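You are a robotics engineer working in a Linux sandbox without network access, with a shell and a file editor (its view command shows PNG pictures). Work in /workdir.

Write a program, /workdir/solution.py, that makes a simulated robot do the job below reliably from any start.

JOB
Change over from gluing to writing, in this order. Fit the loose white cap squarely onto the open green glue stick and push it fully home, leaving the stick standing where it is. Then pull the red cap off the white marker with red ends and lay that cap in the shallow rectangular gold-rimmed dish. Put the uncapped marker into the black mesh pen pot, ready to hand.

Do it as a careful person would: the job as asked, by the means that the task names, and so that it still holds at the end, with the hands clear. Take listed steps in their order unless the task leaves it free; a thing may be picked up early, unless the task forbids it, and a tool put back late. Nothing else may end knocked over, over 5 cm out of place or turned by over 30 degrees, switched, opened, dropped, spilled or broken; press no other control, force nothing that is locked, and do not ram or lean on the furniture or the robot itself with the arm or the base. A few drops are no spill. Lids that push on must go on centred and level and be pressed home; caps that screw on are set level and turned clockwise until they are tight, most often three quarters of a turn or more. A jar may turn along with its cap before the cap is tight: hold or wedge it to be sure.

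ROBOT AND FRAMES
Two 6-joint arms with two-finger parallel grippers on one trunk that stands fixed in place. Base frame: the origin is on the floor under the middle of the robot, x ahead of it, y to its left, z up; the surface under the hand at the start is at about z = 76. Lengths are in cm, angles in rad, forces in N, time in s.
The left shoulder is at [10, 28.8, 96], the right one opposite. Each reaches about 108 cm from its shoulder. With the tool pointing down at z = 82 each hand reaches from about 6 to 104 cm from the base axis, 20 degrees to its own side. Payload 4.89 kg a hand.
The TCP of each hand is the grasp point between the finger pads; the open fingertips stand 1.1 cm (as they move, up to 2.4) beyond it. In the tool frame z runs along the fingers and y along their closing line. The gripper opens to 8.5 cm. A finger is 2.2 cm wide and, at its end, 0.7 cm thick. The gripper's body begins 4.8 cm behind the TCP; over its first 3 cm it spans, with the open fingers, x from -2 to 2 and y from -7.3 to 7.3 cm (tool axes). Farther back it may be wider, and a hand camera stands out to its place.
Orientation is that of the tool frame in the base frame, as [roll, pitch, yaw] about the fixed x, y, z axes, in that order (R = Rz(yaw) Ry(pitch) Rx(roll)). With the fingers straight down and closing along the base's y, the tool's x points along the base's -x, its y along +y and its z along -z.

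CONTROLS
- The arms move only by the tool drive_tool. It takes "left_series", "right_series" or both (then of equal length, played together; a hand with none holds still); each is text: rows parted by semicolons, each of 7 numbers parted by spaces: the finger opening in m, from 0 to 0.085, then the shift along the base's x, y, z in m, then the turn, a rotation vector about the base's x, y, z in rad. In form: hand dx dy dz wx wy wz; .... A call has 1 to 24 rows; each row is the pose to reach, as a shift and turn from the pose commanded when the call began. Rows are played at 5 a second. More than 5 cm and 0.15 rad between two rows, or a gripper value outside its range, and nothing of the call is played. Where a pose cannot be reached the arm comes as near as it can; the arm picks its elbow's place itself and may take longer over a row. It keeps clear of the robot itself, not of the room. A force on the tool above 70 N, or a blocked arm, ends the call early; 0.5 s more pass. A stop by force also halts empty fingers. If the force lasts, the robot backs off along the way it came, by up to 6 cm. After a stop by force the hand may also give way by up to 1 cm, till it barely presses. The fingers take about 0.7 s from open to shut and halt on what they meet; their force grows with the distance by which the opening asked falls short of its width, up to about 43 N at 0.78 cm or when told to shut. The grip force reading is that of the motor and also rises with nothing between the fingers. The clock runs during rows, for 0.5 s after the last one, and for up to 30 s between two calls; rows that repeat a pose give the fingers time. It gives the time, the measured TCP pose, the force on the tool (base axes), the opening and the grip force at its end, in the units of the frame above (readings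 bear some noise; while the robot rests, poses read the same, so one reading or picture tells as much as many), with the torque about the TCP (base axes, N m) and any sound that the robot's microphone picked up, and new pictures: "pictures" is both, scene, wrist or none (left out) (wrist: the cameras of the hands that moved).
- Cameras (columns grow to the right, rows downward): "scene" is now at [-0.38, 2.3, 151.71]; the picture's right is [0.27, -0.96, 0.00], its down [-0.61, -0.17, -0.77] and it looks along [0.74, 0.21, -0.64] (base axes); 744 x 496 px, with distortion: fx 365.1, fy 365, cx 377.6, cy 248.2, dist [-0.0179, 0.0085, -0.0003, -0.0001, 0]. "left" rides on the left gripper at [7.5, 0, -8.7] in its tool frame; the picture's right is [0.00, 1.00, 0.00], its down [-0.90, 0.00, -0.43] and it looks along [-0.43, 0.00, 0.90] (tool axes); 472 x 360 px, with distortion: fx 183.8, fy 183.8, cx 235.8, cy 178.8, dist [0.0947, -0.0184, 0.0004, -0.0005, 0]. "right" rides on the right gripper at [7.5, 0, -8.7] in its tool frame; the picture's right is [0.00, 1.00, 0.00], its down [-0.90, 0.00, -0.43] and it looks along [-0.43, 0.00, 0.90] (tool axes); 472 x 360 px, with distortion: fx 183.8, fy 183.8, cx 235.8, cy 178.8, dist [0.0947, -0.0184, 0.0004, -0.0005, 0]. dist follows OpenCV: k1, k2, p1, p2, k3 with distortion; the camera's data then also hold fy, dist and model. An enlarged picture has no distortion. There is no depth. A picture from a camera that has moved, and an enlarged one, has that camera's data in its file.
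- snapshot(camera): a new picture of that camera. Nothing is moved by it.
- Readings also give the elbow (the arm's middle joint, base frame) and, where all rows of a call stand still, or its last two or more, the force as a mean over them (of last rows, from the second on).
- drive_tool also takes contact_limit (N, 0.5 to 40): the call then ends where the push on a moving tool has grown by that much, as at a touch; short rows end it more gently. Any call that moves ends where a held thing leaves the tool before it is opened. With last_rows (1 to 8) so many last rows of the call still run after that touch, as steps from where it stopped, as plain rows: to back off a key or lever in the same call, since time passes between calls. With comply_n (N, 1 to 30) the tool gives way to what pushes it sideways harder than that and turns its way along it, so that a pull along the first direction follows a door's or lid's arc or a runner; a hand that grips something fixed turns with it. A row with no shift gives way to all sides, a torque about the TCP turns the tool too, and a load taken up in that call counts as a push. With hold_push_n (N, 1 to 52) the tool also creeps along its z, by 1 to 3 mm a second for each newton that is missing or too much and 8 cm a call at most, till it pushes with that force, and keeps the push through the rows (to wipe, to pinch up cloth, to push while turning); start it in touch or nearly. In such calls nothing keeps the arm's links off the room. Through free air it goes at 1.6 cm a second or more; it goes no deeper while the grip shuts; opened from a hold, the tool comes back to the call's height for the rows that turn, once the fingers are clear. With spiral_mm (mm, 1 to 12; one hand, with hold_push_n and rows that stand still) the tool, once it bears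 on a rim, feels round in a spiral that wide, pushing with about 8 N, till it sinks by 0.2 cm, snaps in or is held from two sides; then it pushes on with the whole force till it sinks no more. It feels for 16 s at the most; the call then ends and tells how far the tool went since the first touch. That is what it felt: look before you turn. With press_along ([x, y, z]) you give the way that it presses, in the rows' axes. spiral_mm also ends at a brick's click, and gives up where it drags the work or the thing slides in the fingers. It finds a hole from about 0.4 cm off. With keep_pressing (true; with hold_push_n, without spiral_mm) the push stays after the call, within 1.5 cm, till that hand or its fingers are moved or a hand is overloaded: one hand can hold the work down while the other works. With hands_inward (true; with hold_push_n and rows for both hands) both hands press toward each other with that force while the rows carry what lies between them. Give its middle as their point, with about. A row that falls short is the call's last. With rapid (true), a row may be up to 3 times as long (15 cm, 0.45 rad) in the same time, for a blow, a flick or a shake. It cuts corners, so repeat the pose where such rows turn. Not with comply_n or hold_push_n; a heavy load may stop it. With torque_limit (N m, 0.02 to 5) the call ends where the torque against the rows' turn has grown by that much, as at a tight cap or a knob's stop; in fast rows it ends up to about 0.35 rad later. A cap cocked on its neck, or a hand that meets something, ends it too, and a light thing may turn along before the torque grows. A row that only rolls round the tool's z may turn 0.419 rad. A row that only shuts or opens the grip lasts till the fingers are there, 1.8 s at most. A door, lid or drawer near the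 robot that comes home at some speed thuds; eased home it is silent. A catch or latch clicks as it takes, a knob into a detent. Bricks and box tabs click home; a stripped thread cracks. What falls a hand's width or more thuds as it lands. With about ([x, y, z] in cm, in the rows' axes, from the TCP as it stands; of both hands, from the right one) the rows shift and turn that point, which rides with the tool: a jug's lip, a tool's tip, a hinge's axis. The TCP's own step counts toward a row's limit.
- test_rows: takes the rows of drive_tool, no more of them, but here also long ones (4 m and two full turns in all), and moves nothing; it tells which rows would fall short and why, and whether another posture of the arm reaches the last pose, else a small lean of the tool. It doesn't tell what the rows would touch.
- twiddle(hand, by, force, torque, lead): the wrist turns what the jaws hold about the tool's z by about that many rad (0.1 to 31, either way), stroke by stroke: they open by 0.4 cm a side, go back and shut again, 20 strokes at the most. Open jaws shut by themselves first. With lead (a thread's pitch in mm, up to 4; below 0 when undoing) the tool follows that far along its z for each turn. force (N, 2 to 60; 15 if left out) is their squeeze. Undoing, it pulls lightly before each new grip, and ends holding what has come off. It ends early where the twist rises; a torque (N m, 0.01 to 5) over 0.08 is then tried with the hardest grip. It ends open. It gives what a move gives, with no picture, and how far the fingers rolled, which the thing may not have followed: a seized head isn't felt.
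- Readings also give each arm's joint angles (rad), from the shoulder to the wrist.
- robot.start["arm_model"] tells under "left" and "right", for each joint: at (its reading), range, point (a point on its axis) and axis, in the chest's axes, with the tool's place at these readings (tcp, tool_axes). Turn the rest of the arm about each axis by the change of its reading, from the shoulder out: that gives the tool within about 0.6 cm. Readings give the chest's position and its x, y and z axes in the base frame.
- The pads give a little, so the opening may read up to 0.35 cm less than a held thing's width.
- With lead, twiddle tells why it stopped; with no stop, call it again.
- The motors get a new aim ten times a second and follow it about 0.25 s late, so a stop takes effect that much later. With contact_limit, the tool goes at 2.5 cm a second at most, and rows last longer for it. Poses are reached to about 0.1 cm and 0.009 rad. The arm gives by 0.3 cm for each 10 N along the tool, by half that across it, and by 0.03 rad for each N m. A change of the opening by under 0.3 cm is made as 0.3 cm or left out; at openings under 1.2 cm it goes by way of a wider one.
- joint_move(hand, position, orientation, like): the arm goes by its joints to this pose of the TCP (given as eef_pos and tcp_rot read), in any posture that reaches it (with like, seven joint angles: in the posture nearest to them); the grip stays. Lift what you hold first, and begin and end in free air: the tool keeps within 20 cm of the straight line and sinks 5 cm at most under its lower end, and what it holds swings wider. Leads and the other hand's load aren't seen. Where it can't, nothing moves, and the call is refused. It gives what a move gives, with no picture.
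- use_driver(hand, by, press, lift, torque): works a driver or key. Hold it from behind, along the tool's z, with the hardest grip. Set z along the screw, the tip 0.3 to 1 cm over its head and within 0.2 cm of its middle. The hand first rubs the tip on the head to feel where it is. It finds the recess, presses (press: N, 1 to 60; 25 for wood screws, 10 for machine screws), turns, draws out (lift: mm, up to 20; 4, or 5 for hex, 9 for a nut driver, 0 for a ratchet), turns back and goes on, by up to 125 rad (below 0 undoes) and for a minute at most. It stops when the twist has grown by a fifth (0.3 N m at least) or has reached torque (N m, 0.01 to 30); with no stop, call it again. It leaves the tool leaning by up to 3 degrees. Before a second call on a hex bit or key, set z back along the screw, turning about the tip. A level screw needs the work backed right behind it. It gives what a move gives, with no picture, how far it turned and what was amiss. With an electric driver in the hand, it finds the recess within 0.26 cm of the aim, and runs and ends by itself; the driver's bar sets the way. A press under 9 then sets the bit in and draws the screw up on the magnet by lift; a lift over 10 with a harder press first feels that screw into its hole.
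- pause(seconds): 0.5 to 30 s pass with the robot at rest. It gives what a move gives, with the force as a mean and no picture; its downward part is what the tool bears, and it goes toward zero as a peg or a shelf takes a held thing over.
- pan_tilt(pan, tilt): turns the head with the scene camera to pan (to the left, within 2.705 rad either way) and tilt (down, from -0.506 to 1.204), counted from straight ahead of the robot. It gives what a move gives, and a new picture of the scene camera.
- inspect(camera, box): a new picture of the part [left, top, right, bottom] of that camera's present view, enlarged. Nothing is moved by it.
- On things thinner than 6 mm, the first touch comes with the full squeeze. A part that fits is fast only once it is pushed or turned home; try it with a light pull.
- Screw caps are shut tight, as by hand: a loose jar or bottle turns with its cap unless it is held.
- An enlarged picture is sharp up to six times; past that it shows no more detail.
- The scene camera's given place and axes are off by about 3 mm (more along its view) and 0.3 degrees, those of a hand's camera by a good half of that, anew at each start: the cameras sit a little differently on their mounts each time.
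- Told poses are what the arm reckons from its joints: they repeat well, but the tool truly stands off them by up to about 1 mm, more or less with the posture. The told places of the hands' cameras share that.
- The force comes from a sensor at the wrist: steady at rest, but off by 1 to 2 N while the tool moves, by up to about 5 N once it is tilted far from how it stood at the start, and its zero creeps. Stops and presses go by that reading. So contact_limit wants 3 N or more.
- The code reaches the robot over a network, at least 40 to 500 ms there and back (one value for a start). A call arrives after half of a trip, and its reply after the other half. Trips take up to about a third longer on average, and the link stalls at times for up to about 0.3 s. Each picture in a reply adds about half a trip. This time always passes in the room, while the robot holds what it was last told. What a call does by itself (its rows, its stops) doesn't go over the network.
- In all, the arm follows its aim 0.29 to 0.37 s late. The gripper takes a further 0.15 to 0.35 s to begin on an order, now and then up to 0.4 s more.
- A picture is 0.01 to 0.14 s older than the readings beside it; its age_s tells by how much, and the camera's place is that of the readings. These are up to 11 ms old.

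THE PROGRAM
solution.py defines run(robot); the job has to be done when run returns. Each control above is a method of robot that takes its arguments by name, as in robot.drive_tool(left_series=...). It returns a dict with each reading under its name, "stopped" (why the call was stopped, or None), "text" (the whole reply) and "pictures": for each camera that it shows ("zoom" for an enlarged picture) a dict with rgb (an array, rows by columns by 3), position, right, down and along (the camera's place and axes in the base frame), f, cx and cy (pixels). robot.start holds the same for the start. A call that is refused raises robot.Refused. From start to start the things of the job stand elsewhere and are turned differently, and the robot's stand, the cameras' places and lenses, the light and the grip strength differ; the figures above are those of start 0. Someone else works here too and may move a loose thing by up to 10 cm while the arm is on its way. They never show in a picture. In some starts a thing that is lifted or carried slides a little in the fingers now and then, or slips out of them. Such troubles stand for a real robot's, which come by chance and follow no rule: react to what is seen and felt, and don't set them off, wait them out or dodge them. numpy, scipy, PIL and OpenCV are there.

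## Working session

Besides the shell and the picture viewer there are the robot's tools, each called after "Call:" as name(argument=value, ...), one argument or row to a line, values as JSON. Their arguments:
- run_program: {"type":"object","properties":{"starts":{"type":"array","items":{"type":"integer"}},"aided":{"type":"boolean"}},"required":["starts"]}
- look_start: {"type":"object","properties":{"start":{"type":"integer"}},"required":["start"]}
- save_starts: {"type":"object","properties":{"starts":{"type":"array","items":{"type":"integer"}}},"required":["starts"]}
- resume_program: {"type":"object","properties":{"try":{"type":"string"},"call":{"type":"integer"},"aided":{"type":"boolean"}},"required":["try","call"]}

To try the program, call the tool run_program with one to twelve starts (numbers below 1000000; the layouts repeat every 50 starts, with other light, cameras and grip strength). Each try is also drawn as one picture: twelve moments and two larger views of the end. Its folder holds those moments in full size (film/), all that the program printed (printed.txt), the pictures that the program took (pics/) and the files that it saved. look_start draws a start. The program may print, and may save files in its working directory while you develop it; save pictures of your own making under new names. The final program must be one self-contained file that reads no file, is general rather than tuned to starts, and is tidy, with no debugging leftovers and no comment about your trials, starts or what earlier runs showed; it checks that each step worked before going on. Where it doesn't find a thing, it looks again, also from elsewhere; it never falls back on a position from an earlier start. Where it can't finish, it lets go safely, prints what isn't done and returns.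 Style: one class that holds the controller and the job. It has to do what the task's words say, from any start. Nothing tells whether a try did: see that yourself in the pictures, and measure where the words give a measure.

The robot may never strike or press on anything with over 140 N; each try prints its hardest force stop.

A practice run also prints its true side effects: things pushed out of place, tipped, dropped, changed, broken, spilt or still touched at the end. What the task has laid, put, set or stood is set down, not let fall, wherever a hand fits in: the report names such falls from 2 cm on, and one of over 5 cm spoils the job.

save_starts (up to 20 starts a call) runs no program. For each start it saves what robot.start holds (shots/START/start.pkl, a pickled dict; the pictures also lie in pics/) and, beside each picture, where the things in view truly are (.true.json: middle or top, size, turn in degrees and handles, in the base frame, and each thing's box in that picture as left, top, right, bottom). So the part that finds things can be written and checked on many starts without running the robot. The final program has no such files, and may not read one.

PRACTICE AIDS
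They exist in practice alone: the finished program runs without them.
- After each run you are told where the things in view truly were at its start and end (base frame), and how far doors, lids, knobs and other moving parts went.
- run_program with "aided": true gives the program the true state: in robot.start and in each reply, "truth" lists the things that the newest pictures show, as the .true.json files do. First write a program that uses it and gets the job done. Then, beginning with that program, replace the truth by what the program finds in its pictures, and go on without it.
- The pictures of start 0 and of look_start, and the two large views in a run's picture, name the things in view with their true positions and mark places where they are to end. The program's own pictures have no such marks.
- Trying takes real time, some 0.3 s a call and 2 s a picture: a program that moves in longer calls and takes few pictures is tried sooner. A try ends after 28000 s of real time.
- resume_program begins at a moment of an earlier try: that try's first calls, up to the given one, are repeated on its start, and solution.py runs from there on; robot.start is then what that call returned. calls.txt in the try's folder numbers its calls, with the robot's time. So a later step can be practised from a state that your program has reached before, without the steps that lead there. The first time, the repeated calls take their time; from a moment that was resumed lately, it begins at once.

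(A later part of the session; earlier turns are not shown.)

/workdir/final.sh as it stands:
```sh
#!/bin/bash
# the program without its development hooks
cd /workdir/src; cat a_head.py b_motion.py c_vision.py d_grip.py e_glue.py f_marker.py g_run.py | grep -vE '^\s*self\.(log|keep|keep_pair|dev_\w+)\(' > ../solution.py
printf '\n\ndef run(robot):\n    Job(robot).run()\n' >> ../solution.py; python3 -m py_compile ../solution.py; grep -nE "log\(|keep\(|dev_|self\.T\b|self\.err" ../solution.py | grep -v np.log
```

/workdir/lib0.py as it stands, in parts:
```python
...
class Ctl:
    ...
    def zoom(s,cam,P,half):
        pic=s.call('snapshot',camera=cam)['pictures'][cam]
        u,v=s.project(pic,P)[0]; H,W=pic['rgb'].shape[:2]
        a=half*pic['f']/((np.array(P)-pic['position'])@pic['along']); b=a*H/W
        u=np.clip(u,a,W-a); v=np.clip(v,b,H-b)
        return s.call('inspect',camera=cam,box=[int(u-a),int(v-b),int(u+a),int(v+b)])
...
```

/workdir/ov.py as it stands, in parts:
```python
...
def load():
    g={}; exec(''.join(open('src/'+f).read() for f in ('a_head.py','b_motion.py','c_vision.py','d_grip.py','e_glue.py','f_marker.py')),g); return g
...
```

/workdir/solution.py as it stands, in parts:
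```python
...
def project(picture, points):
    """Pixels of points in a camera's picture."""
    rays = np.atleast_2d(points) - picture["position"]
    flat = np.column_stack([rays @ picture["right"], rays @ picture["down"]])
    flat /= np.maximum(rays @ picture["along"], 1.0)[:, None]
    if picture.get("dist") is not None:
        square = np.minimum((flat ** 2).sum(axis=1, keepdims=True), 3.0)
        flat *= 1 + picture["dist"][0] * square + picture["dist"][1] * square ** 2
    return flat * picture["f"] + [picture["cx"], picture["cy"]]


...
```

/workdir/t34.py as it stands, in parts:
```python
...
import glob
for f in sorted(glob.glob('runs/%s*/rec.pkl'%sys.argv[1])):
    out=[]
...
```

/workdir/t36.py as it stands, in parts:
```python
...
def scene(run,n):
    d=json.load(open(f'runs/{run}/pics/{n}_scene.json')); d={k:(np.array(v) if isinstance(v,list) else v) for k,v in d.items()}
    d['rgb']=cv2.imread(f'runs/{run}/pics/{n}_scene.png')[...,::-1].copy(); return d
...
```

```bash
cd /workdir && cp -r src old/src_v12 && ./final.sh; python3 -c "
print(max(map(len,open('solution.py').read().split('\n'))))
import random; r=random.SystemRandom(); print([r.randrange(1000,1000000) for _ in range(12)])"; md5sum solution.py
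cat > vf.py <<'EOF'
"""Contact sheet per try: last view of the dish, last head view of the capped stick, last view of the pot."""
import sys,glob,json,cv2,numpy as np
tiles=[]
for d in sorted(sum((glob.glob('runs/%s*'%a) for a in sys.argv[1:]),[])):
    pics=[(f,json.load(open(f[:-4]+'.json'))) for f in sorted(glob.glob(d+'/pics/*zoom.png'))]
    hand=[(f,j) for f,j in pics if j['position'][2]<140]
    dish=[f for f,j in hand if j['position'][0]>92 and j['along'][0]>0.4 and j['position'][2]<100][-1]
    scenes=[f for f in sorted(glob.glob(d+'/pics/*scene.png'))]
    # the first enlarged picture after the last turn of the head shows the capped stick
    firsts=[]
    for s in scenes:
        n=int(s.split('/')[-1][:3]); nxt=[f for f,j in pics if int(f.split('/')[-1][:3])==n+1 and j['position'][2]>140]
        firsts+=nxt
    stick=[f for f in firsts if int(f.split('/')[-1][:3])>15][0]
    S=cv2.imread(stick); h,w=S.shape[:2]; S=S[h//2-130:h//2+130,w//2-60:w//2+60]
    row=[cv2.resize(cv2.imread(dish),(262,200),interpolation=cv2.INTER_AREA),cv2.resize(S,(92,200)),cv2.resize(cv2.imread(hand[-1][0])[:,86:386],(166,200),interpolation=cv2.INTER_AREA)]
    t=(255*(np.hstack(row)/255.)**0.75).astype(np.uint8); cv2.putText(t,d.split('start')[1],(4,16),0,0.55,(0,255,255),2); tiles.append(np.pad(t,((0,4),(0,6),(0,0))))
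while len(tiles)%3: tiles.append(0*tiles[0])
cv2.imwrite('v/vf.png',np.vstack([np.hstack(tiles[i:i+3]) for i in range(0,len(tiles),3)]))
EOF
python3 vf.py 071 072
```

```text
120
[694107, 137337, 776538, 985526, 189250, 775834, 142575, 584835, 139554, 187701, 338121, 792798]
7b12ab890a1671db7a04d11e157b0f8d  solution.py
```

View /workdir/v/vf.png

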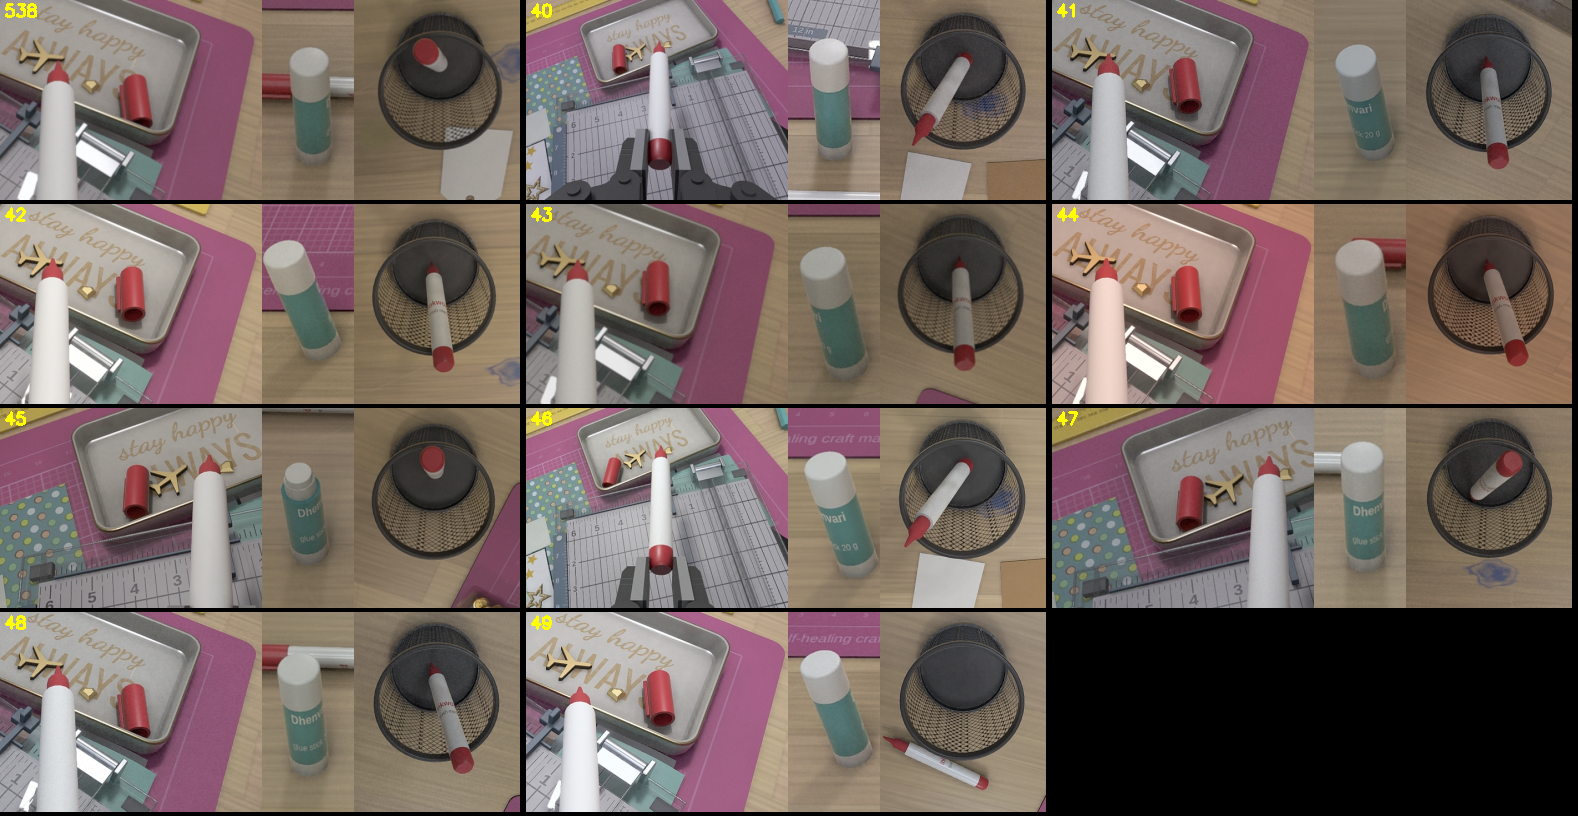

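Call:
run_program(
  starts=[694107,137337,776538,985526,189250,775834,142575,584835,139554,187701,338121,792798],
)

```text
start 694107: the program ran to its end; ended at 356 s after 175 calls; force stops 0; side effects: none; picture: runs/075_start694107/film.png
truly, at the start (base frame, cm): glue stick middle [71.2, 23.8, 80.1], turned -31.0 degrees; red marker middle [65.1, 14.1, 76.8], turned 0.0 degrees; gold-rimmed dish middle [120.8, 5.7, 77.1], turned -90.0 degrees; pen pot middle [87.8, -14.5, 80.9], turned 107.0 degrees; glue stick cap middle [67.0, 32.0, 77.3], turned -90.0 degrees; red marker cap middle [65.2, 19.4, 76.8], turned 0.0 degrees; gold button middle [87.8, -3.9, 76.8], turned -56.0 degrees; gold button middle [88.5, -3.0, 77.1], turned 63.0 degrees; gold button middle [88.6, -2.0, 77.4], turned 97.0 degrees
truly, at the end (base frame, cm): glue stick middle [71.3, 23.8, 80.1], turned -31.0 degrees; red marker middle [87.9, -14.4, 81.5], turned -150.0 degrees; gold-rimmed dish middle [120.8, 5.7, 77.1], turned -90.0 degrees; pen pot middle [87.8, -14.5, 80.9], turned 107.0 degrees
truly, parts that move: swing-out ruler turns from 0 (shut) to 90 (open) degrees: 0 at the start, 0 to 0 on the way, 0 at the end; trimmer rail turns from 0 (shut) to 100 (open) degrees: -0 at the start, -0 to -0 on the way, -0 at the end; width stop slides from 0 (shut) to 90 (open) mm: 0 at the start, 0 to 0 on the way, 0 at the end
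Trouble: the marker slipped out of the fingers
Trouble: the marker slipped out of the fingers
Done.

start 137337: the program ran to its end; ended at 207 s after 105 calls; force stops 0; side effects: none; picture: runs/075_start137337/film.png
truly, at the start (base frame, cm): glue stick middle [65.3, 20.5, 80.1], turned -14.0 degrees; red marker middle [70.1, 4.1, 76.8], turned 0.0 degrees; gold-rimmed dish middle [125.8, -4.3, 77.1], turned -90.0 degrees; pen pot middle [66.7, -14.4, 80.9], turned 134.0 degrees; glue stick cap middle [72.0, 22.0, 77.3], turned -90.0 degrees
truly, at the end (base frame, cm): glue stick middle [65.4, 20.5, 80.1], turned -13.0 degrees; red marker middle [67.7, -13.3, 82.1], turned -127.0 degrees; gold-rimmed dish middle [125.8, -4.3, 77.1], turned -90.0 degrees; pen pot middle [66.7, -14.4, 80.9], turned 134.0 degrees
truly, parts that move: swing-out ruler turns from 0 (shut) to 90 (open) degrees: 0 at the start, 0 to 0 on the way, 0 at the end; trimmer rail turns from 0 (shut) to 100 (open) degrees: -0 at the start, -0 to -0 on the way, -0 at the end; tape runner cover turns from 0 (shut) to 105 (open) degrees: -0 at the start, -0 to -0 on the way, -0 at the end; width stop slides from 0 (shut) to 90 (open) mm: 0 at the start, 0 to 0 on the way, 0 at the end
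Done.

start 776538: the program ran to its end; ended at 218 s after 108 calls; force stops 0; side effects: none; picture: runs/075_start776538/film.png
truly, at the start (base frame, cm): glue stick middle [59.8, 6.1, 80.1], turned -142.0 degrees; red marker middle [65.1, 4.1, 76.8], turned 0.0 degrees; gold-rimmed dish middle [120.8, -4.3, 77.1], turned -90.0 degrees; pen pot middle [78.3, -48.6, 80.9], turned -13.0 degrees; glue stick cap middle [67.0, 22.0, 77.3], turned -90.0 degrees; red marker cap middle [65.2, 9.4, 76.8], turned 0.0 degrees; gold button middle [87.8, -13.9, 76.8], turned -56.0 degrees; gold button middle [88.5, -13.0, 77.1], turned 63.0 degrees; gold button middle [88.6, -12.0, 77.4], turned 97.0 degrees; brown chipboard tag middle [91.0, -36.0, 76.1], turned -83.0 degrees; gold button middle [89.6, -13.1, 76.8], turned -22.0 degrees; clear charm box middle [91.5, -12.9, 77.6], turned -102.0 degrees; gold button middle [91.2, -11.5, 77.1], turned 80.0 degrees; gold button middle [91.6, -12.7, 76.8], turned 12.0 degrees; gold button middle [93.6, -15.2, 76.8], turned 29.0 degrees; white chipboard tag middle [91.0, -46.0, 76.1], turned -99.0 degrees
truly, at the end (base frame, cm): glue stick middle [59.8, 6.1, 80.1], turned -143.0 degrees; red marker middle [76.4, -49.3, 82.3], turned -153.0 degrees; gold-rimmed dish middle [120.8, -4.3, 77.1], turned -90.0 degrees; pen pot middle [78.3, -48.6, 80.9], turned -13.0 degrees
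truly, parts that move: swing-out ruler turns from 0 (shut) to 90 (open) degrees: 0 at the start, 0 to 0 on the way, 0 at the end; trimmer rail turns from 0 (shut) to 100 (open) degrees: -0 at the start, -0 to -0 on the way, -0 at the end; red ink pad lid turns from 0 (shut) to 150 (open) degrees: -0 at the start, -0 to -0 on the way, -0 at the end; tape runner cover turns from 0 (shut) to 105 (open) degrees: -0 at the start, -0 to -0 on the way, -0 at the end; width stop slides from 0 (shut) to 90 (open) mm: 0 at the start, 0 to 0 on the way, 0 at the end
Trouble: the bare marker slipped out of the fingers
Done.

start 985526: the program ran to its end; ended at 648 s after 286 calls; force stops 0; side effects: none; picture: runs/075_start985526/film.png
truly, at the start (base frame, cm): glue stick middle [66.0, 9.7, 80.1], turned -79.0 degrees; red marker middle [70.1, 9.1, 76.8], turned 0.0 degrees; gold-rimmed dish middle [130.2, 1.9, 77.1], turned 91.0 degrees; pen pot middle [58.8, -25.2, 80.9], turned 169.0 degrees; glue stick cap middle [72.0, 27.0, 77.3], turned -90.0 degrees; red marker cap middle [70.2, 14.4, 76.8], turned 0.0 degrees
truly, at the end (base frame, cm): glue stick middle [66.1, 9.7, 80.1], turned -79.0 degrees; red marker middle [59.9, -24.0, 82.2], turned -111.0 degrees; gold-rimmed dish middle [130.2, 1.9, 77.1], turned 91.0 degrees; pen pot middle [58.8, -25.2, 80.9], turned 169.0 degrees
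truly, parts that move: swing-out ruler turns from 0 (shut) to 90 (open) degrees: 0 at the start, 0 to 0 on the way, 0 at the end; trimmer rail turns from 0 (shut) to 100 (open) degrees: -0 at the start, -0 to -0 on the way, -0 at the end; width stop slides from 0 (shut) to 90 (open) mm: 0 at the start, 0 to 0 on the way, 0 at the end; blue ink pad lid turns from 0 (shut) to 150 (open) degrees: -0 at the start, -0 to -0 on the way, -0 at the end
Trouble: a pose is out of the left arm's reach
Done.

start 189250: the program ran to its end; ended at 215 s after 108 calls; force stops 0; side effects: none; picture: runs/075_start189250/film.png
truly, at the start (base frame, cm): glue stick middle [52.3, 33.2, 80.1], turned -137.0 degrees; red marker middle [60.1, 9.1, 76.8], turned 0.0 degrees; gold-rimmed dish middle [115.8, 0.7, 77.1], turned -90.0 degrees; pen pot middle [73.7, -23.0, 80.9], turned 25.0 degrees; glue stick cap middle [62.0, 27.0, 77.3], turned -90.0 degrees
truly, at the end (base frame, cm): glue stick middle [52.4, 33.2, 80.1], turned -137.0 degrees; red marker middle [72.1, -22.9, 82.2], turned 25.0 degrees; gold-rimmed dish middle [115.8, 0.7, 77.1], turned -90.0 degrees; pen pot middle [73.7, -23.0, 80.9], turned 25.0 degrees
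truly, parts that move: swing-out ruler turns from 0 (shut) to 90 (open) degrees: 0 at the start, 0 to 0 on the way, 0 at the end; trimmer rail turns from 0 (shut) to 100 (open) degrees: -0 at the start, -0 to -0 on the way, -0 at the end; tape runner cover turns from 0 (shut) to 105 (open) degrees: -0 at the start, -0 to -0 on the way, -0 at the end; width stop slides from 0 (shut) to 90 (open) mm: 0 at the start, 0 to 0 on the way, 0 at the end
Done.

start 775834: the program ran to its end; ended at 254 s after 118 calls; force stops 0; side effects: none; picture: runs/075_start775834/film.png
truly, at the start (base frame, cm): glue stick middle [56.0, 2.7, 80.1], turned 127.0 degrees; red marker middle [70.1, 9.1, 76.8], turned 0.0 degrees; gold-rimmed dish middle [125.8, 0.7, 77.1], turned -90.0 degrees; pen pot middle [56.8, -30.8, 80.9], turned -103.0 degrees; red marker cap middle [70.2, 14.4, 76.8], turned 0.0 degrees; glue stick cap middle [72.0, 27.0, 77.3], turned -90.0 degrees
truly, at the end (base frame, cm): glue stick middle [56.0, 2.7, 80.1], turned 126.0 degrees; red marker middle [55.2, -30.8, 82.2], turned 55.0 degrees; gold-rimmed dish middle [125.8, 0.7, 77.1], turned -90.0 degrees; pen pot middle [56.8, -30.8, 80.9], turned -103.0 degrees
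truly, parts that move: swing-out ruler turns from 0 (shut) to 90 (open) degrees: 0 at the start, 0 to 0 on the way, 0 at the end; trimmer rail turns from 0 (shut) to 100 (open) degrees: -0 at the start, -0 to -0 on the way, -0 at the end; width stop slides from 0 (shut) to 90 (open) mm: 0 at the start, 0 to 0 on the way, 0 at the end
Done.

start 142575: the program ran to its end; ended at 230 s after 115 calls; force stops 0; side effects: none; picture: runs/075_start142575/film.png
truly, at the start (base frame, cm): glue stick middle [60.5, 22.6, 80.1], turned 52.0 degrees; red marker middle [65.1, 4.1, 76.8], turned 0.0 degrees; gold-rimmed dish middle [120.8, -4.3, 77.1], turned -90.0 degrees; pen pot middle [75.6, -41.5, 80.9], turned 114.0 degrees; glue stick cap middle [67.0, 22.0, 77.3], turned -90.0 degrees; red marker cap middle [65.2, 9.4, 76.8], turned 0.0 degrees
truly, at the end (base frame, cm): glue stick middle [60.6, 22.6, 80.1], turned 52.0 degrees; red marker middle [76.2, -43.0, 82.2], turned -87.0 degrees; gold-rimmed dish middle [120.8, -4.3, 77.1], turned -90.0 degrees; pen pot middle [75.6, -41.5, 80.9], turned 114.0 degrees
truly, parts that move: swing-out ruler turns from 0 (shut) to 90 (open) degrees: 0 at the start, 0 to 0 on the way, 0 at the end; trimmer rail turns from 0 (shut) to 100 (open) degrees: -0 at the start, -0 to -0 on the way, -0 at the end; blue ink pad lid turns from 0 (shut) to 150 (open) degrees: -0 at the start, -0 to -0 on the way, -0 at the end; tape runner cover turns from 0 (shut) to 105 (open) degrees: -0 at the start, -0 to -0 on the way, -0 at the end; width stop slides from 0 (shut) to 90 (open) mm: 0 at the start, 0 to 0 on the way, 0 at the end
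Done.

start 584835: the program ran to its end; ended at 194 s after 108 calls; force stops 0; side effects: none; picture: runs/075_start584835/film.png
truly, at the start (base frame, cm): glue stick middle [44.2, 32.2, 80.1], turned 179.0 degrees; red marker middle [60.1, 9.1, 76.8], turned 0.0 degrees; gold-rimmed dish middle [115.8, 0.7, 77.1], turned -90.0 degrees; pen pot middle [59.8, -19.1, 80.9], turned -39.0 degrees; glue stick cap middle [62.0, 27.0, 77.3], turned -90.0 degrees; fern card middle [86.8, 59.9, 76.3], its own corners [[80.5, 60.7, 76.0], [84.3, 54.1, 76.3], [93.1, 59.2, 76.2], [89.4, 65.8, 76.0]], 100% lying open; beach snapshot middle [75.5, 73.0, 76.2], its own corners [[69.9, 80.2, 76.0], [71.0, 65.1, 76.0], [81.1, 65.8, 76.0], [80.1, 80.9, 76.1]], 100% lying open; orange wheel-print strip middle [90.6, 38.6, 76.5], its own corners [[82.5, 44.6, 76.4], [97.3, 30.8, 76.5], [98.8, 32.5, 76.5], [84.0, 46.3, 76.4]], 100% lying open
truly, at the end (base frame, cm): glue stick middle [44.3, 32.2, 80.1], turned 179.0 degrees; red marker middle [61.2, -18.6, 82.1], turned -123.0 degrees; gold-rimmed dish middle [115.8, 0.7, 77.1], turned -90.0 degrees; pen pot middle [59.8, -19.1, 80.9], turned -39.0 degrees; glue stick cap middle [44.3, 32.2, 84.0], turned -88.0 degrees
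truly, parts that move: swing-out ruler turns from 0 (shut) to 90 (open) degrees: 0 at the start, 0 to 0 on the way, 0 at the end; trimmer rail turns from 0 (shut) to 100 (open) degrees: -0 at the start, -0 to -0 on the way, -0 at the end; tape runner cover turns from 0 (shut) to 105 (open) degrees: -0 at the start, -0 to -0 on the way, -0 at the end; width stop slides from 0 (shut) to 90 (open) mm: 0 at the start, 0 to 0 on the way, 0 at the end
Done.

start 139554: the program ran to its end; ended at 261 s after 119 calls; force stops 0; side effects: none; picture: runs/075_start139554/film.png
truly, at the start (base frame, cm): glue stick middle [64.0, 25.2, 80.1], turned 47.0 degrees; red marker middle [65.1, 14.1, 76.8], turned 0.0 degrees; gold-rimmed dish middle [120.8, 5.7, 77.1], turned -90.0 degrees; pen pot middle [71.5, -35.4, 80.9], turned 127.0 degrees; glue stick cap middle [67.0, 32.0, 77.3], turned -90.0 degrees; red marker cap middle [65.2, 19.4, 76.8], turned 0.0 degrees
truly, at the end (base frame, cm): glue stick middle [64.1, 25.2, 80.1], turned 47.0 degrees; red marker middle [71.5, -35.6, 81.5], turned -28.0 degrees; gold-rimmed dish middle [120.8, 5.7, 77.1], turned -90.0 degrees; pen pot middle [71.5, -35.4, 80.9], turned 127.0 degrees
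truly, parts that move: swing-out ruler turns from 0 (shut) to 90 (open) degrees: 0 at the start, 0 to 0 on the way, 0 at the end; trimmer rail turns from 0 (shut) to 100 (open) degrees: -0 at the start, -0 to -0 on the way, -0 at the end; tape runner cover turns from 0 (shut) to 105 (open) degrees: -0 at the start, -0 to -0 on the way, -0 at the end; width stop slides from 0 (shut) to 90 (open) mm: 0 at the start, 0 to 0 on the way, 0 at the end
Done.

start 187701: the program ran to its end; ended at 277 s after 137 calls; force stops 0; side effects: none; picture: runs/075_start187701/film.png
truly, at the start (base frame, cm): glue stick middle [58.6, 26.3, 80.1], turned -136.0 degrees; red marker middle [70.1, 9.1, 76.8], turned 0.0 degrees; gold-rimmed dish middle [125.8, 0.7, 77.1], turned -90.0 degrees; pen pot middle [71.3, -43.6, 80.9], turned 38.0 degrees; glue stick cap middle [72.0, 27.0, 77.3], turned -90.0 degrees
truly, at the end (base frame, cm): glue stick middle [58.7, 26.4, 80.1], turned -137.0 degrees; red marker middle [71.3, -43.8, 81.5], turned -43.0 degrees; gold-rimmed dish middle [125.8, 0.7, 77.1], turned -90.0 degrees; pen pot middle [71.3, -43.6, 80.9], turned 38.0 degrees
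truly, parts that move: swing-out ruler turns from 0 (shut) to 90 (open) degrees: 0 at the start, 0 to 0 on the way, 0 at the end; trimmer rail turns from 0 (shut) to 100 (open) degrees: -0 at the start, -0 to -0 on the way, -0 at the end; width stop slides from 0 (shut) to 90 (open) mm: 0 at the start, 0 to 0 on the way, 0 at the end; blue ink pad lid turns from 0 (shut) to 150 (open) degrees: -0 at the start, -0 to -0 on the way, -0 at the end
Done.

start 338121: the program ran to its end; ended at 490 s after 225 calls; force stops 0; side effects: none; picture: runs/075_start338121/film.png
truly, at the start (base frame, cm): glue stick middle [55.3, 12.6, 80.1], turned 14.0 degrees; red marker middle [70.1, 14.1, 76.8], turned 0.0 degrees; gold-rimmed dish middle [125.8, 5.7, 77.1], turned -90.0 degrees; pen pot middle [73.7, -43.1, 80.9], turned 113.0 degrees; glue stick cap middle [72.0, 32.0, 77.3], turned -90.0 degrees; red marker cap middle [70.2, 19.4, 76.8], turned 0.0 degrees
truly, at the end (base frame, cm): glue stick middle [55.3, 12.6, 80.1], turned 14.0 degrees; red marker middle [73.5, -43.0, 81.8], turned 93.0 degrees; gold-rimmed dish middle [125.8, 5.7, 77.1], turned -90.0 degrees; pen pot middle [73.9, -43.5, 80.9], turned 113.0 degrees
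truly, parts that move: swing-out ruler turns from 0 (shut) to 90 (open) degrees: 0 at the start, 0 to 0 on the way, 0 at the end; trimmer rail turns from 0 (shut) to 100 (open) degrees: -0 at the start, -0 to -0 on the way, -0 at the end; width stop slides from 0 (shut) to 90 (open) mm: 0 at the start, 0 to 0 on the way, 0 at the end
Trouble: the lid slipped out of the fingers
Trouble: the lid slipped out of the fingers
Trouble: the marker slipped out of the fingers
Trouble: the marker slipped out of the fingers
Done.

start 792798: the program ran to its end; ended at 192 s after 110 calls; force stops 0; side effects: none; picture: runs/075_start792798/film.png
truly, at the start (base frame, cm): glue stick middle [56.9, 10.4, 80.1], turned 130.0 degrees; red marker middle [65.1, 9.1, 76.8], turned 0.0 degrees; gold-rimmed dish middle [120.8, 0.7, 77.1], turned -90.0 degrees; pen pot middle [62.6, -24.3, 80.9], turned -135.0 degrees; glue stick cap middle [67.0, 27.0, 77.3], turned -90.0 degrees; red marker cap middle [65.2, 14.4, 76.8], turned 0.0 degrees
truly, at the end (base frame, cm): glue stick middle [56.9, 10.4, 80.1], turned 129.0 degrees; red marker middle [63.7, -23.2, 82.1], turned -127.0 degrees; gold-rimmed dish middle [120.8, 0.7, 77.1], turned -90.0 degrees; pen pot middle [62.6, -24.3, 80.9], turned -135.0 degrees
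truly, parts that move: swing-out ruler turns from 0 (shut) to 90 (open) degrees: 0 at the start, 0 to 0 on the way, 0 at the end; trimmer rail turns from 0 (shut) to 100 (open) degrees: -0 at the start, -0 to -0 on the way, -0 at the end; tape runner cover turns from 0 (shut) to 105 (open) degrees: -0 at the start, -0 to -0 on the way, -0 at the end; width stop slides from 0 (shut) to 90 (open) mm: 0 at the start, 0 to 0 on the way, 0 at the end
Done.
```

```bash
cd /workdir && python3 - <<'EOF'
s=open('vf.py').read()
a=s.index("    scenes=["); b=s.index("    S=cv2.imread(stick)")
s=s[:a]+'''    head=[(f,j) for f,j in pics if j['position'][2]>140]
    way=lambda j: np.array([(372-j['cx'])/j['f'],(248-j['cy'])/j['f']])
    stick=[f for f,j in head if np.linalg.norm(way(j)-way(head[0][1]))<0.015][-1]
'''+s[b:]
open('vf.py','w').write(s)
EOF
python3 vf.py 075 072_start45
```

```text
(no output)
```

View /workdir/v/vf.png

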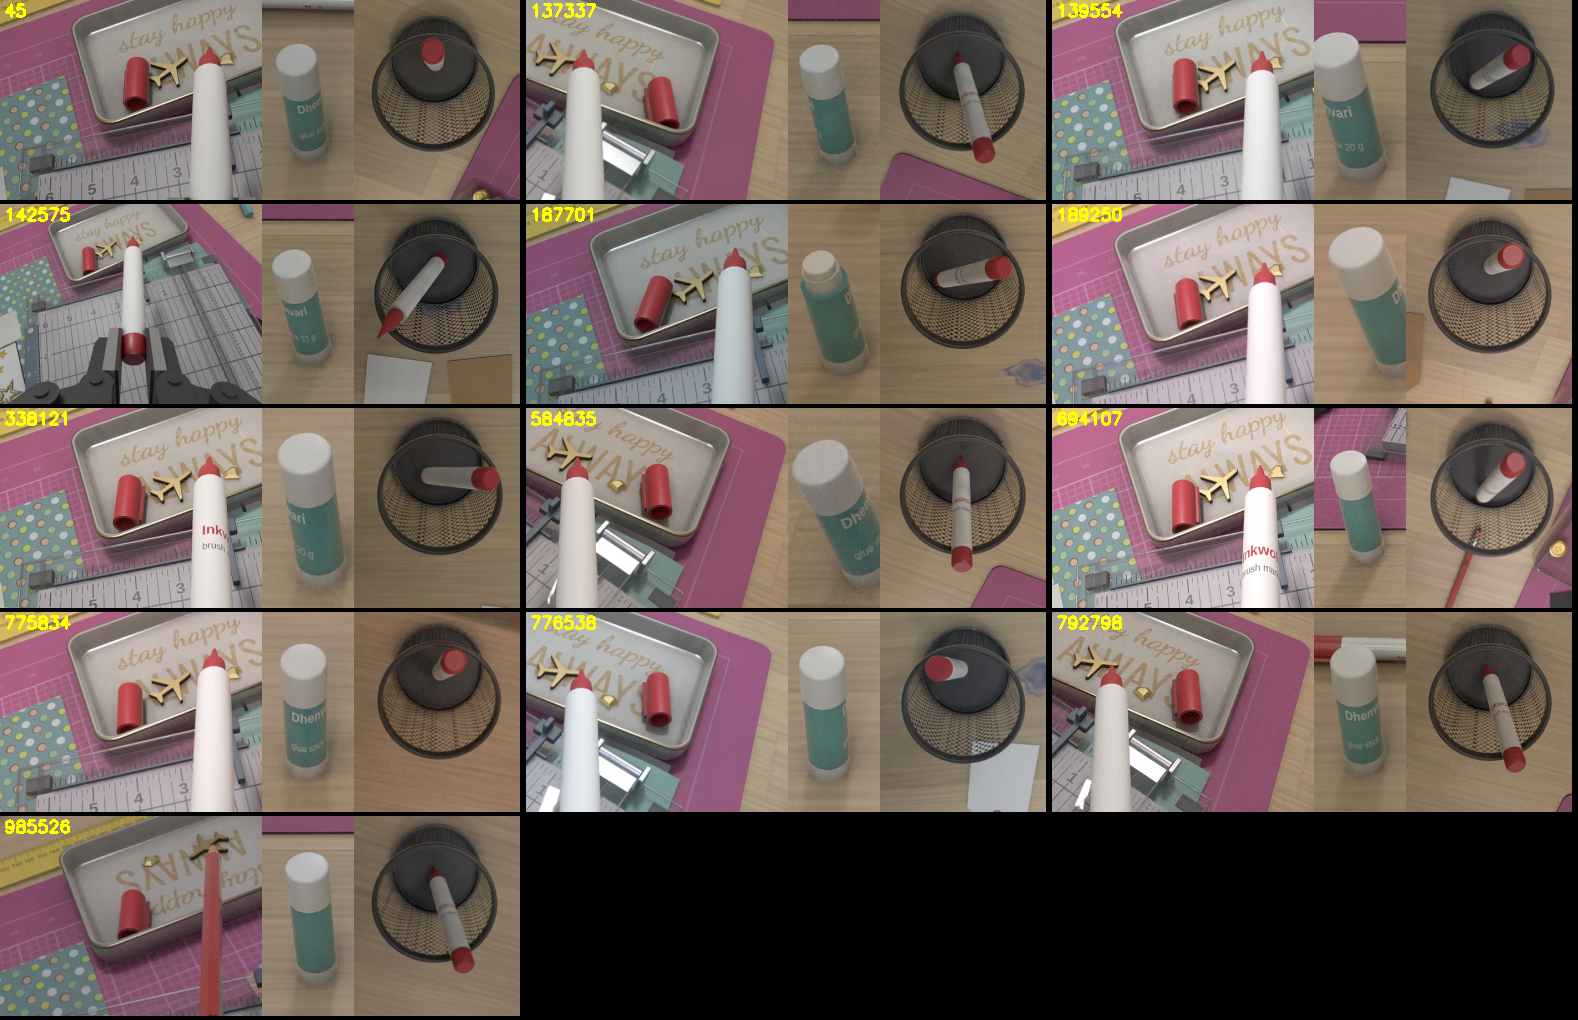

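```bash
cd /workdir && md5sum solution.py && wc -l solution.py && ls runs/075_start187701 runs/075_start187701/film && ls runs/075_start187701/pics | grep png | head -100 && tail -40 runs/075_start187701/printed.txt
```

```text
7b12ab890a1671db7a04d11e157b0f8d  solution.py
1572 solution.py
runs/075_start187701:
calls.txt
film
film.png
pics
printed.txt
solution.py

runs/075_start187701/film:
00_0s.png
01_9s.png
02_11s.png
03_42s.png
04_54s.png
05_75s.png
06_101s.png
07_125s.png
08_151s.png
09_199s.png
10_237s.png
11_277s.png
000_left.png
000_right.png
000_scene.png
004_scene.png
005_scene.png
006_zoom.png
007_scene.png
008_zoom.png
009_scene.png
010_zoom.png
011_scene.png
012_zoom.png
015_zoom.png
023_zoom.png
025_zoom.png
033_zoom.png
035_scene.png
036_zoom.png
037_zoom.png
038_scene.png
039_zoom.png
040_zoom.png
041_zoom.png
044_zoom.png
048_zoom.png
053_zoom.png
060_zoom.png
066_zoom.png
070_zoom.png
076_zoom.png
079_zoom.png
092_zoom.png
093_zoom.png
094_zoom.png
097_zoom.png
102_zoom.png
103_zoom.png
104_zoom.png
106_zoom.png
111_zoom.png
112_zoom.png
114_zoom.png
115_zoom.png
117_zoom.png
118_zoom.png
119_zoom.png
126_zoom.png
127_zoom.png
129_zoom.png
130_zoom.png
131_zoom.png
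138_zoom.png
139_zoom.png
141_zoom.png
142_zoom.png
146_zoom.png
147_zoom.png
152_zoom.png
159_zoom.png
160_zoom.png
Done.
```

View /workdir/runs/075_start187701/film.png

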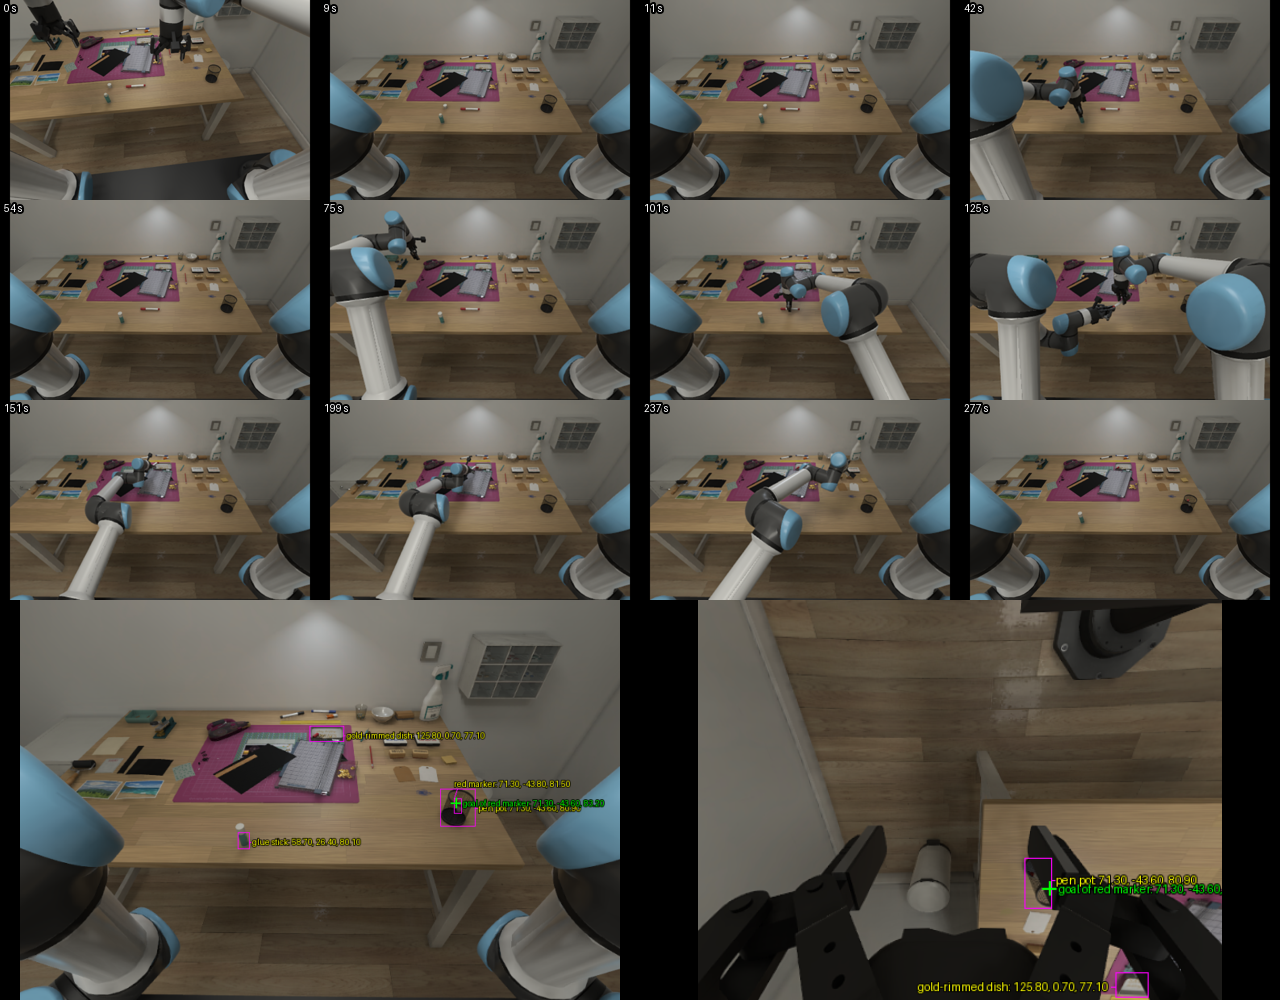

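```bash
cd /workdir && python3 - <<'E'
from PIL import Image, ImageDraw
d='runs/075_start187701/pics/'
names=['006','008','033','036','037','039','040','041','147','152','159','160']
W,H=400,300
s=Image.new('RGB',(W*4,H*3))
for i,n in enumerate(names):
    im=Image.open(d+n+'_zoom.png').convert('RGB'); im.thumbnail((W,H))
    ImageDraw.Draw(im).text((4,4),n,fill=(255,255,0))
    s.paste(im,((i%4)*W,(i//4)*H))
s.save('v/c187701.png')
E
cmp solution.py runs/075_start187701/solution.py && echo same; ls runs | tail -14; tail -12 runs/075_start187701/calls.txt | cut -c1-160
```

```text
same
073_start49
074_start49
075_start137337
075_start139554
075_start142575
075_start187701
075_start189250
075_start338121
075_start584835
075_start694107
075_start775834
075_start776538
075_start792798
075_start985526
126 252.7 s inspect
127 254.3 s drive_tool
128 256.7 s drive_tool
129 262.2 s drive_tool
130 265.7 s drive_tool
131 269.2 s drive_tool
132 269.4 s inspect
133 269.6 s inspect
134 271.1 s drive_tool
135 272.0 s drive_tool
136 273.9 s drive_tool
137 277.4 s drive_tool
```

View /workdir/v/c187701.png

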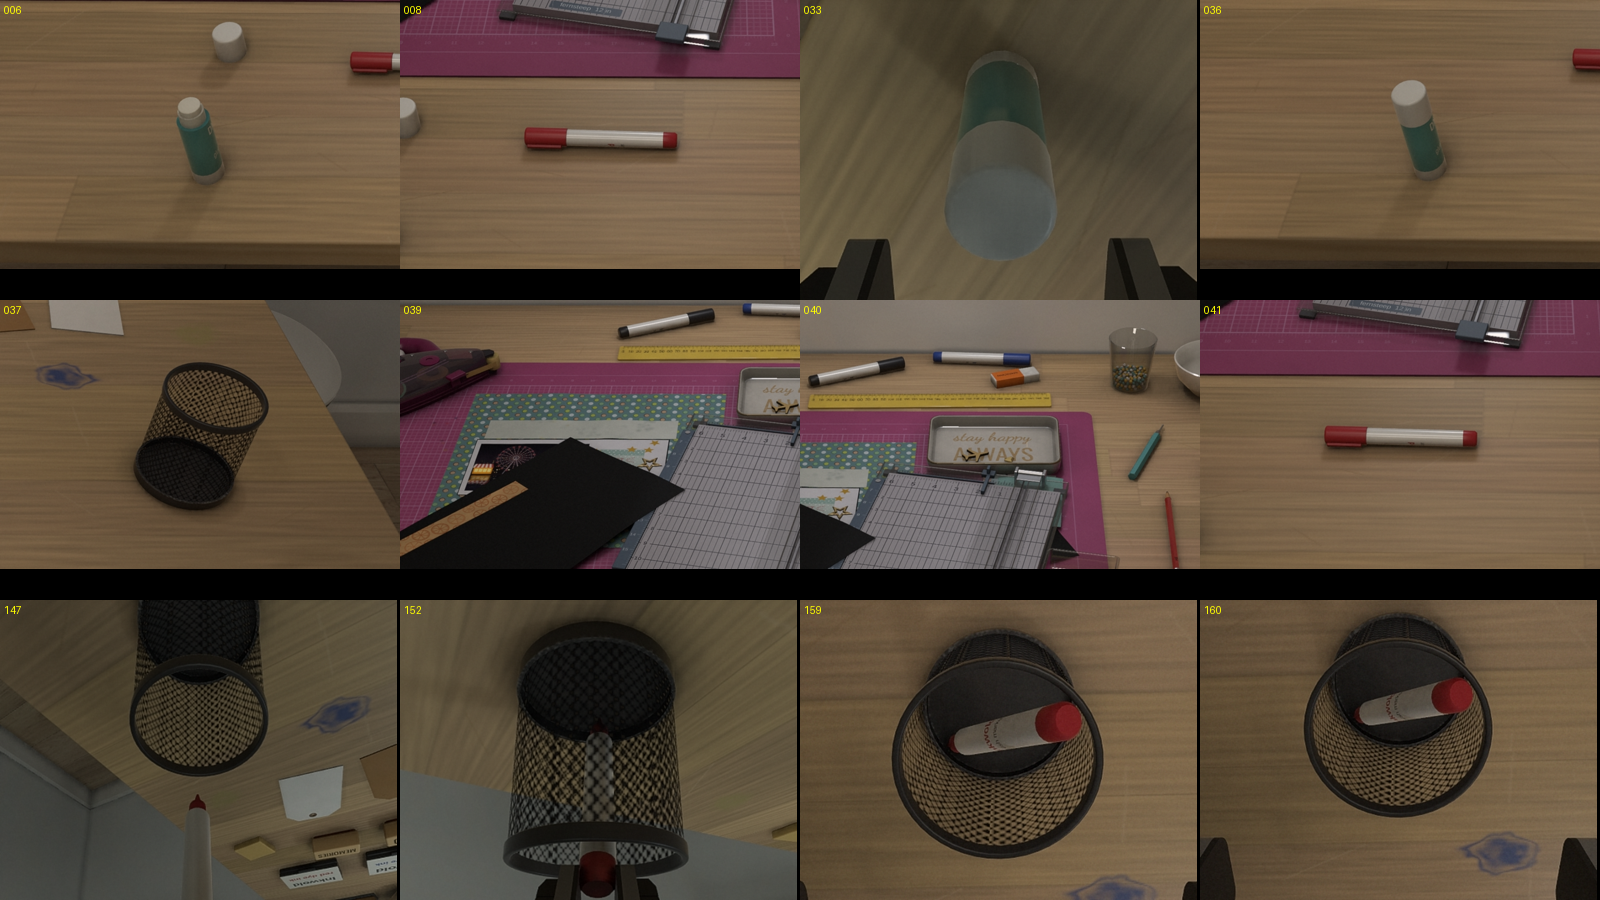

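```bash
cd /workdir && python3 -m py_compile solution.py && grep -nE "^(import|from|class|def) " solution.py; echo ---; grep -nEi "open\(|pickle|\.load|imread|imwrite|\.save|truth|environ|debug|trial|todo|aided" solution.py; echo ---; for d in runs/075_*; do cmp -s solution.py $d/solution.py && echo "$d same: $(tr '\n' '|' < $d/printed.txt | cut -c1-420)"; done
```

```text
11:import itertools
12:from collections import namedtuple
14:import cv2
15:import numpy as np
16:from scipy.spatial.transform import Rotation
49:def unit(v):
54:def heading(angle, slope=0.0):
59:def azimuth(v):
63:def turn(vector):
67:def turn_between(start, end):
71:def frame(z, x):
78:def compose(outer, inner):
83:def inverse(pose):
87:def at_height(xy, z):
91:def steps(size, count):
96:def beads(start, end, radius, count):
101:def project(picture, points):
112:def circle(count):
123:def drum(colour, start, end, radius, end_radius=None, margin=0.4):
131:def dish_rim(wider=0.0):
136:def strokes(segments):
143:def pad_edges():
152:def lying(radius, count=24):
184:class Trouble(Exception):
188:class Job:
1571:def run(robot):
---
589:        def score(trial):
590:            pixels = project(picture, points @ trial[1].T + trial[0])
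614:                trials = [(score(moved(best + step * way)), best + step * way) for way in ways]
615:                result, amounts = max(trials, key=lambda trial: trial[0], default=(value, best))
627:        def colours(trial):
628:            return np.sum([self.match(name, trial, picture, hidden) for picture in pictures], axis=0)
636:            return lambda trial: sum(scorer(trial) for scorer in scorers)
641:            pose = climb(lambda trial: colours(trial)[0], pose, 0.5, 0.03)
1280:        near, far, trial, found = depth - 25, depth, depth, None
1282:            q = self.solve(lane.hand, start + trial * lane.way, R, 0.06)
1283:            near, far, found = (near, trial, found) if q is None else (trial, far, q)
1284:            trial = (near + far) / 2
---
runs/075_start137337 same: Done.|
runs/075_start139554 same: Done.|
runs/075_start142575 same: Done.|
runs/075_start187701 same: Done.|
runs/075_start189250 same: Done.|
runs/075_start338121 same: Trouble: the lid slipped out of the fingers|Trouble: the lid slipped out of the fingers|Trouble: the marker slipped out of the fingers|Trouble: the marker slipped out of the fingers|Done.|
runs/075_start584835 same: Done.|
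runs/075_start694107 same: Trouble: the marker slipped out of the fingers|Trouble: the marker slipped out of the fingers|Done.|
runs/075_start775834 same: Done.|
runs/075_start776538 same: Trouble: the bare marker slipped out of the fingers|Done.|
runs/075_start792798 same: Done.|
runs/075_start985526 same: Trouble: a pose is out of the left arm's reach|Done.|
```

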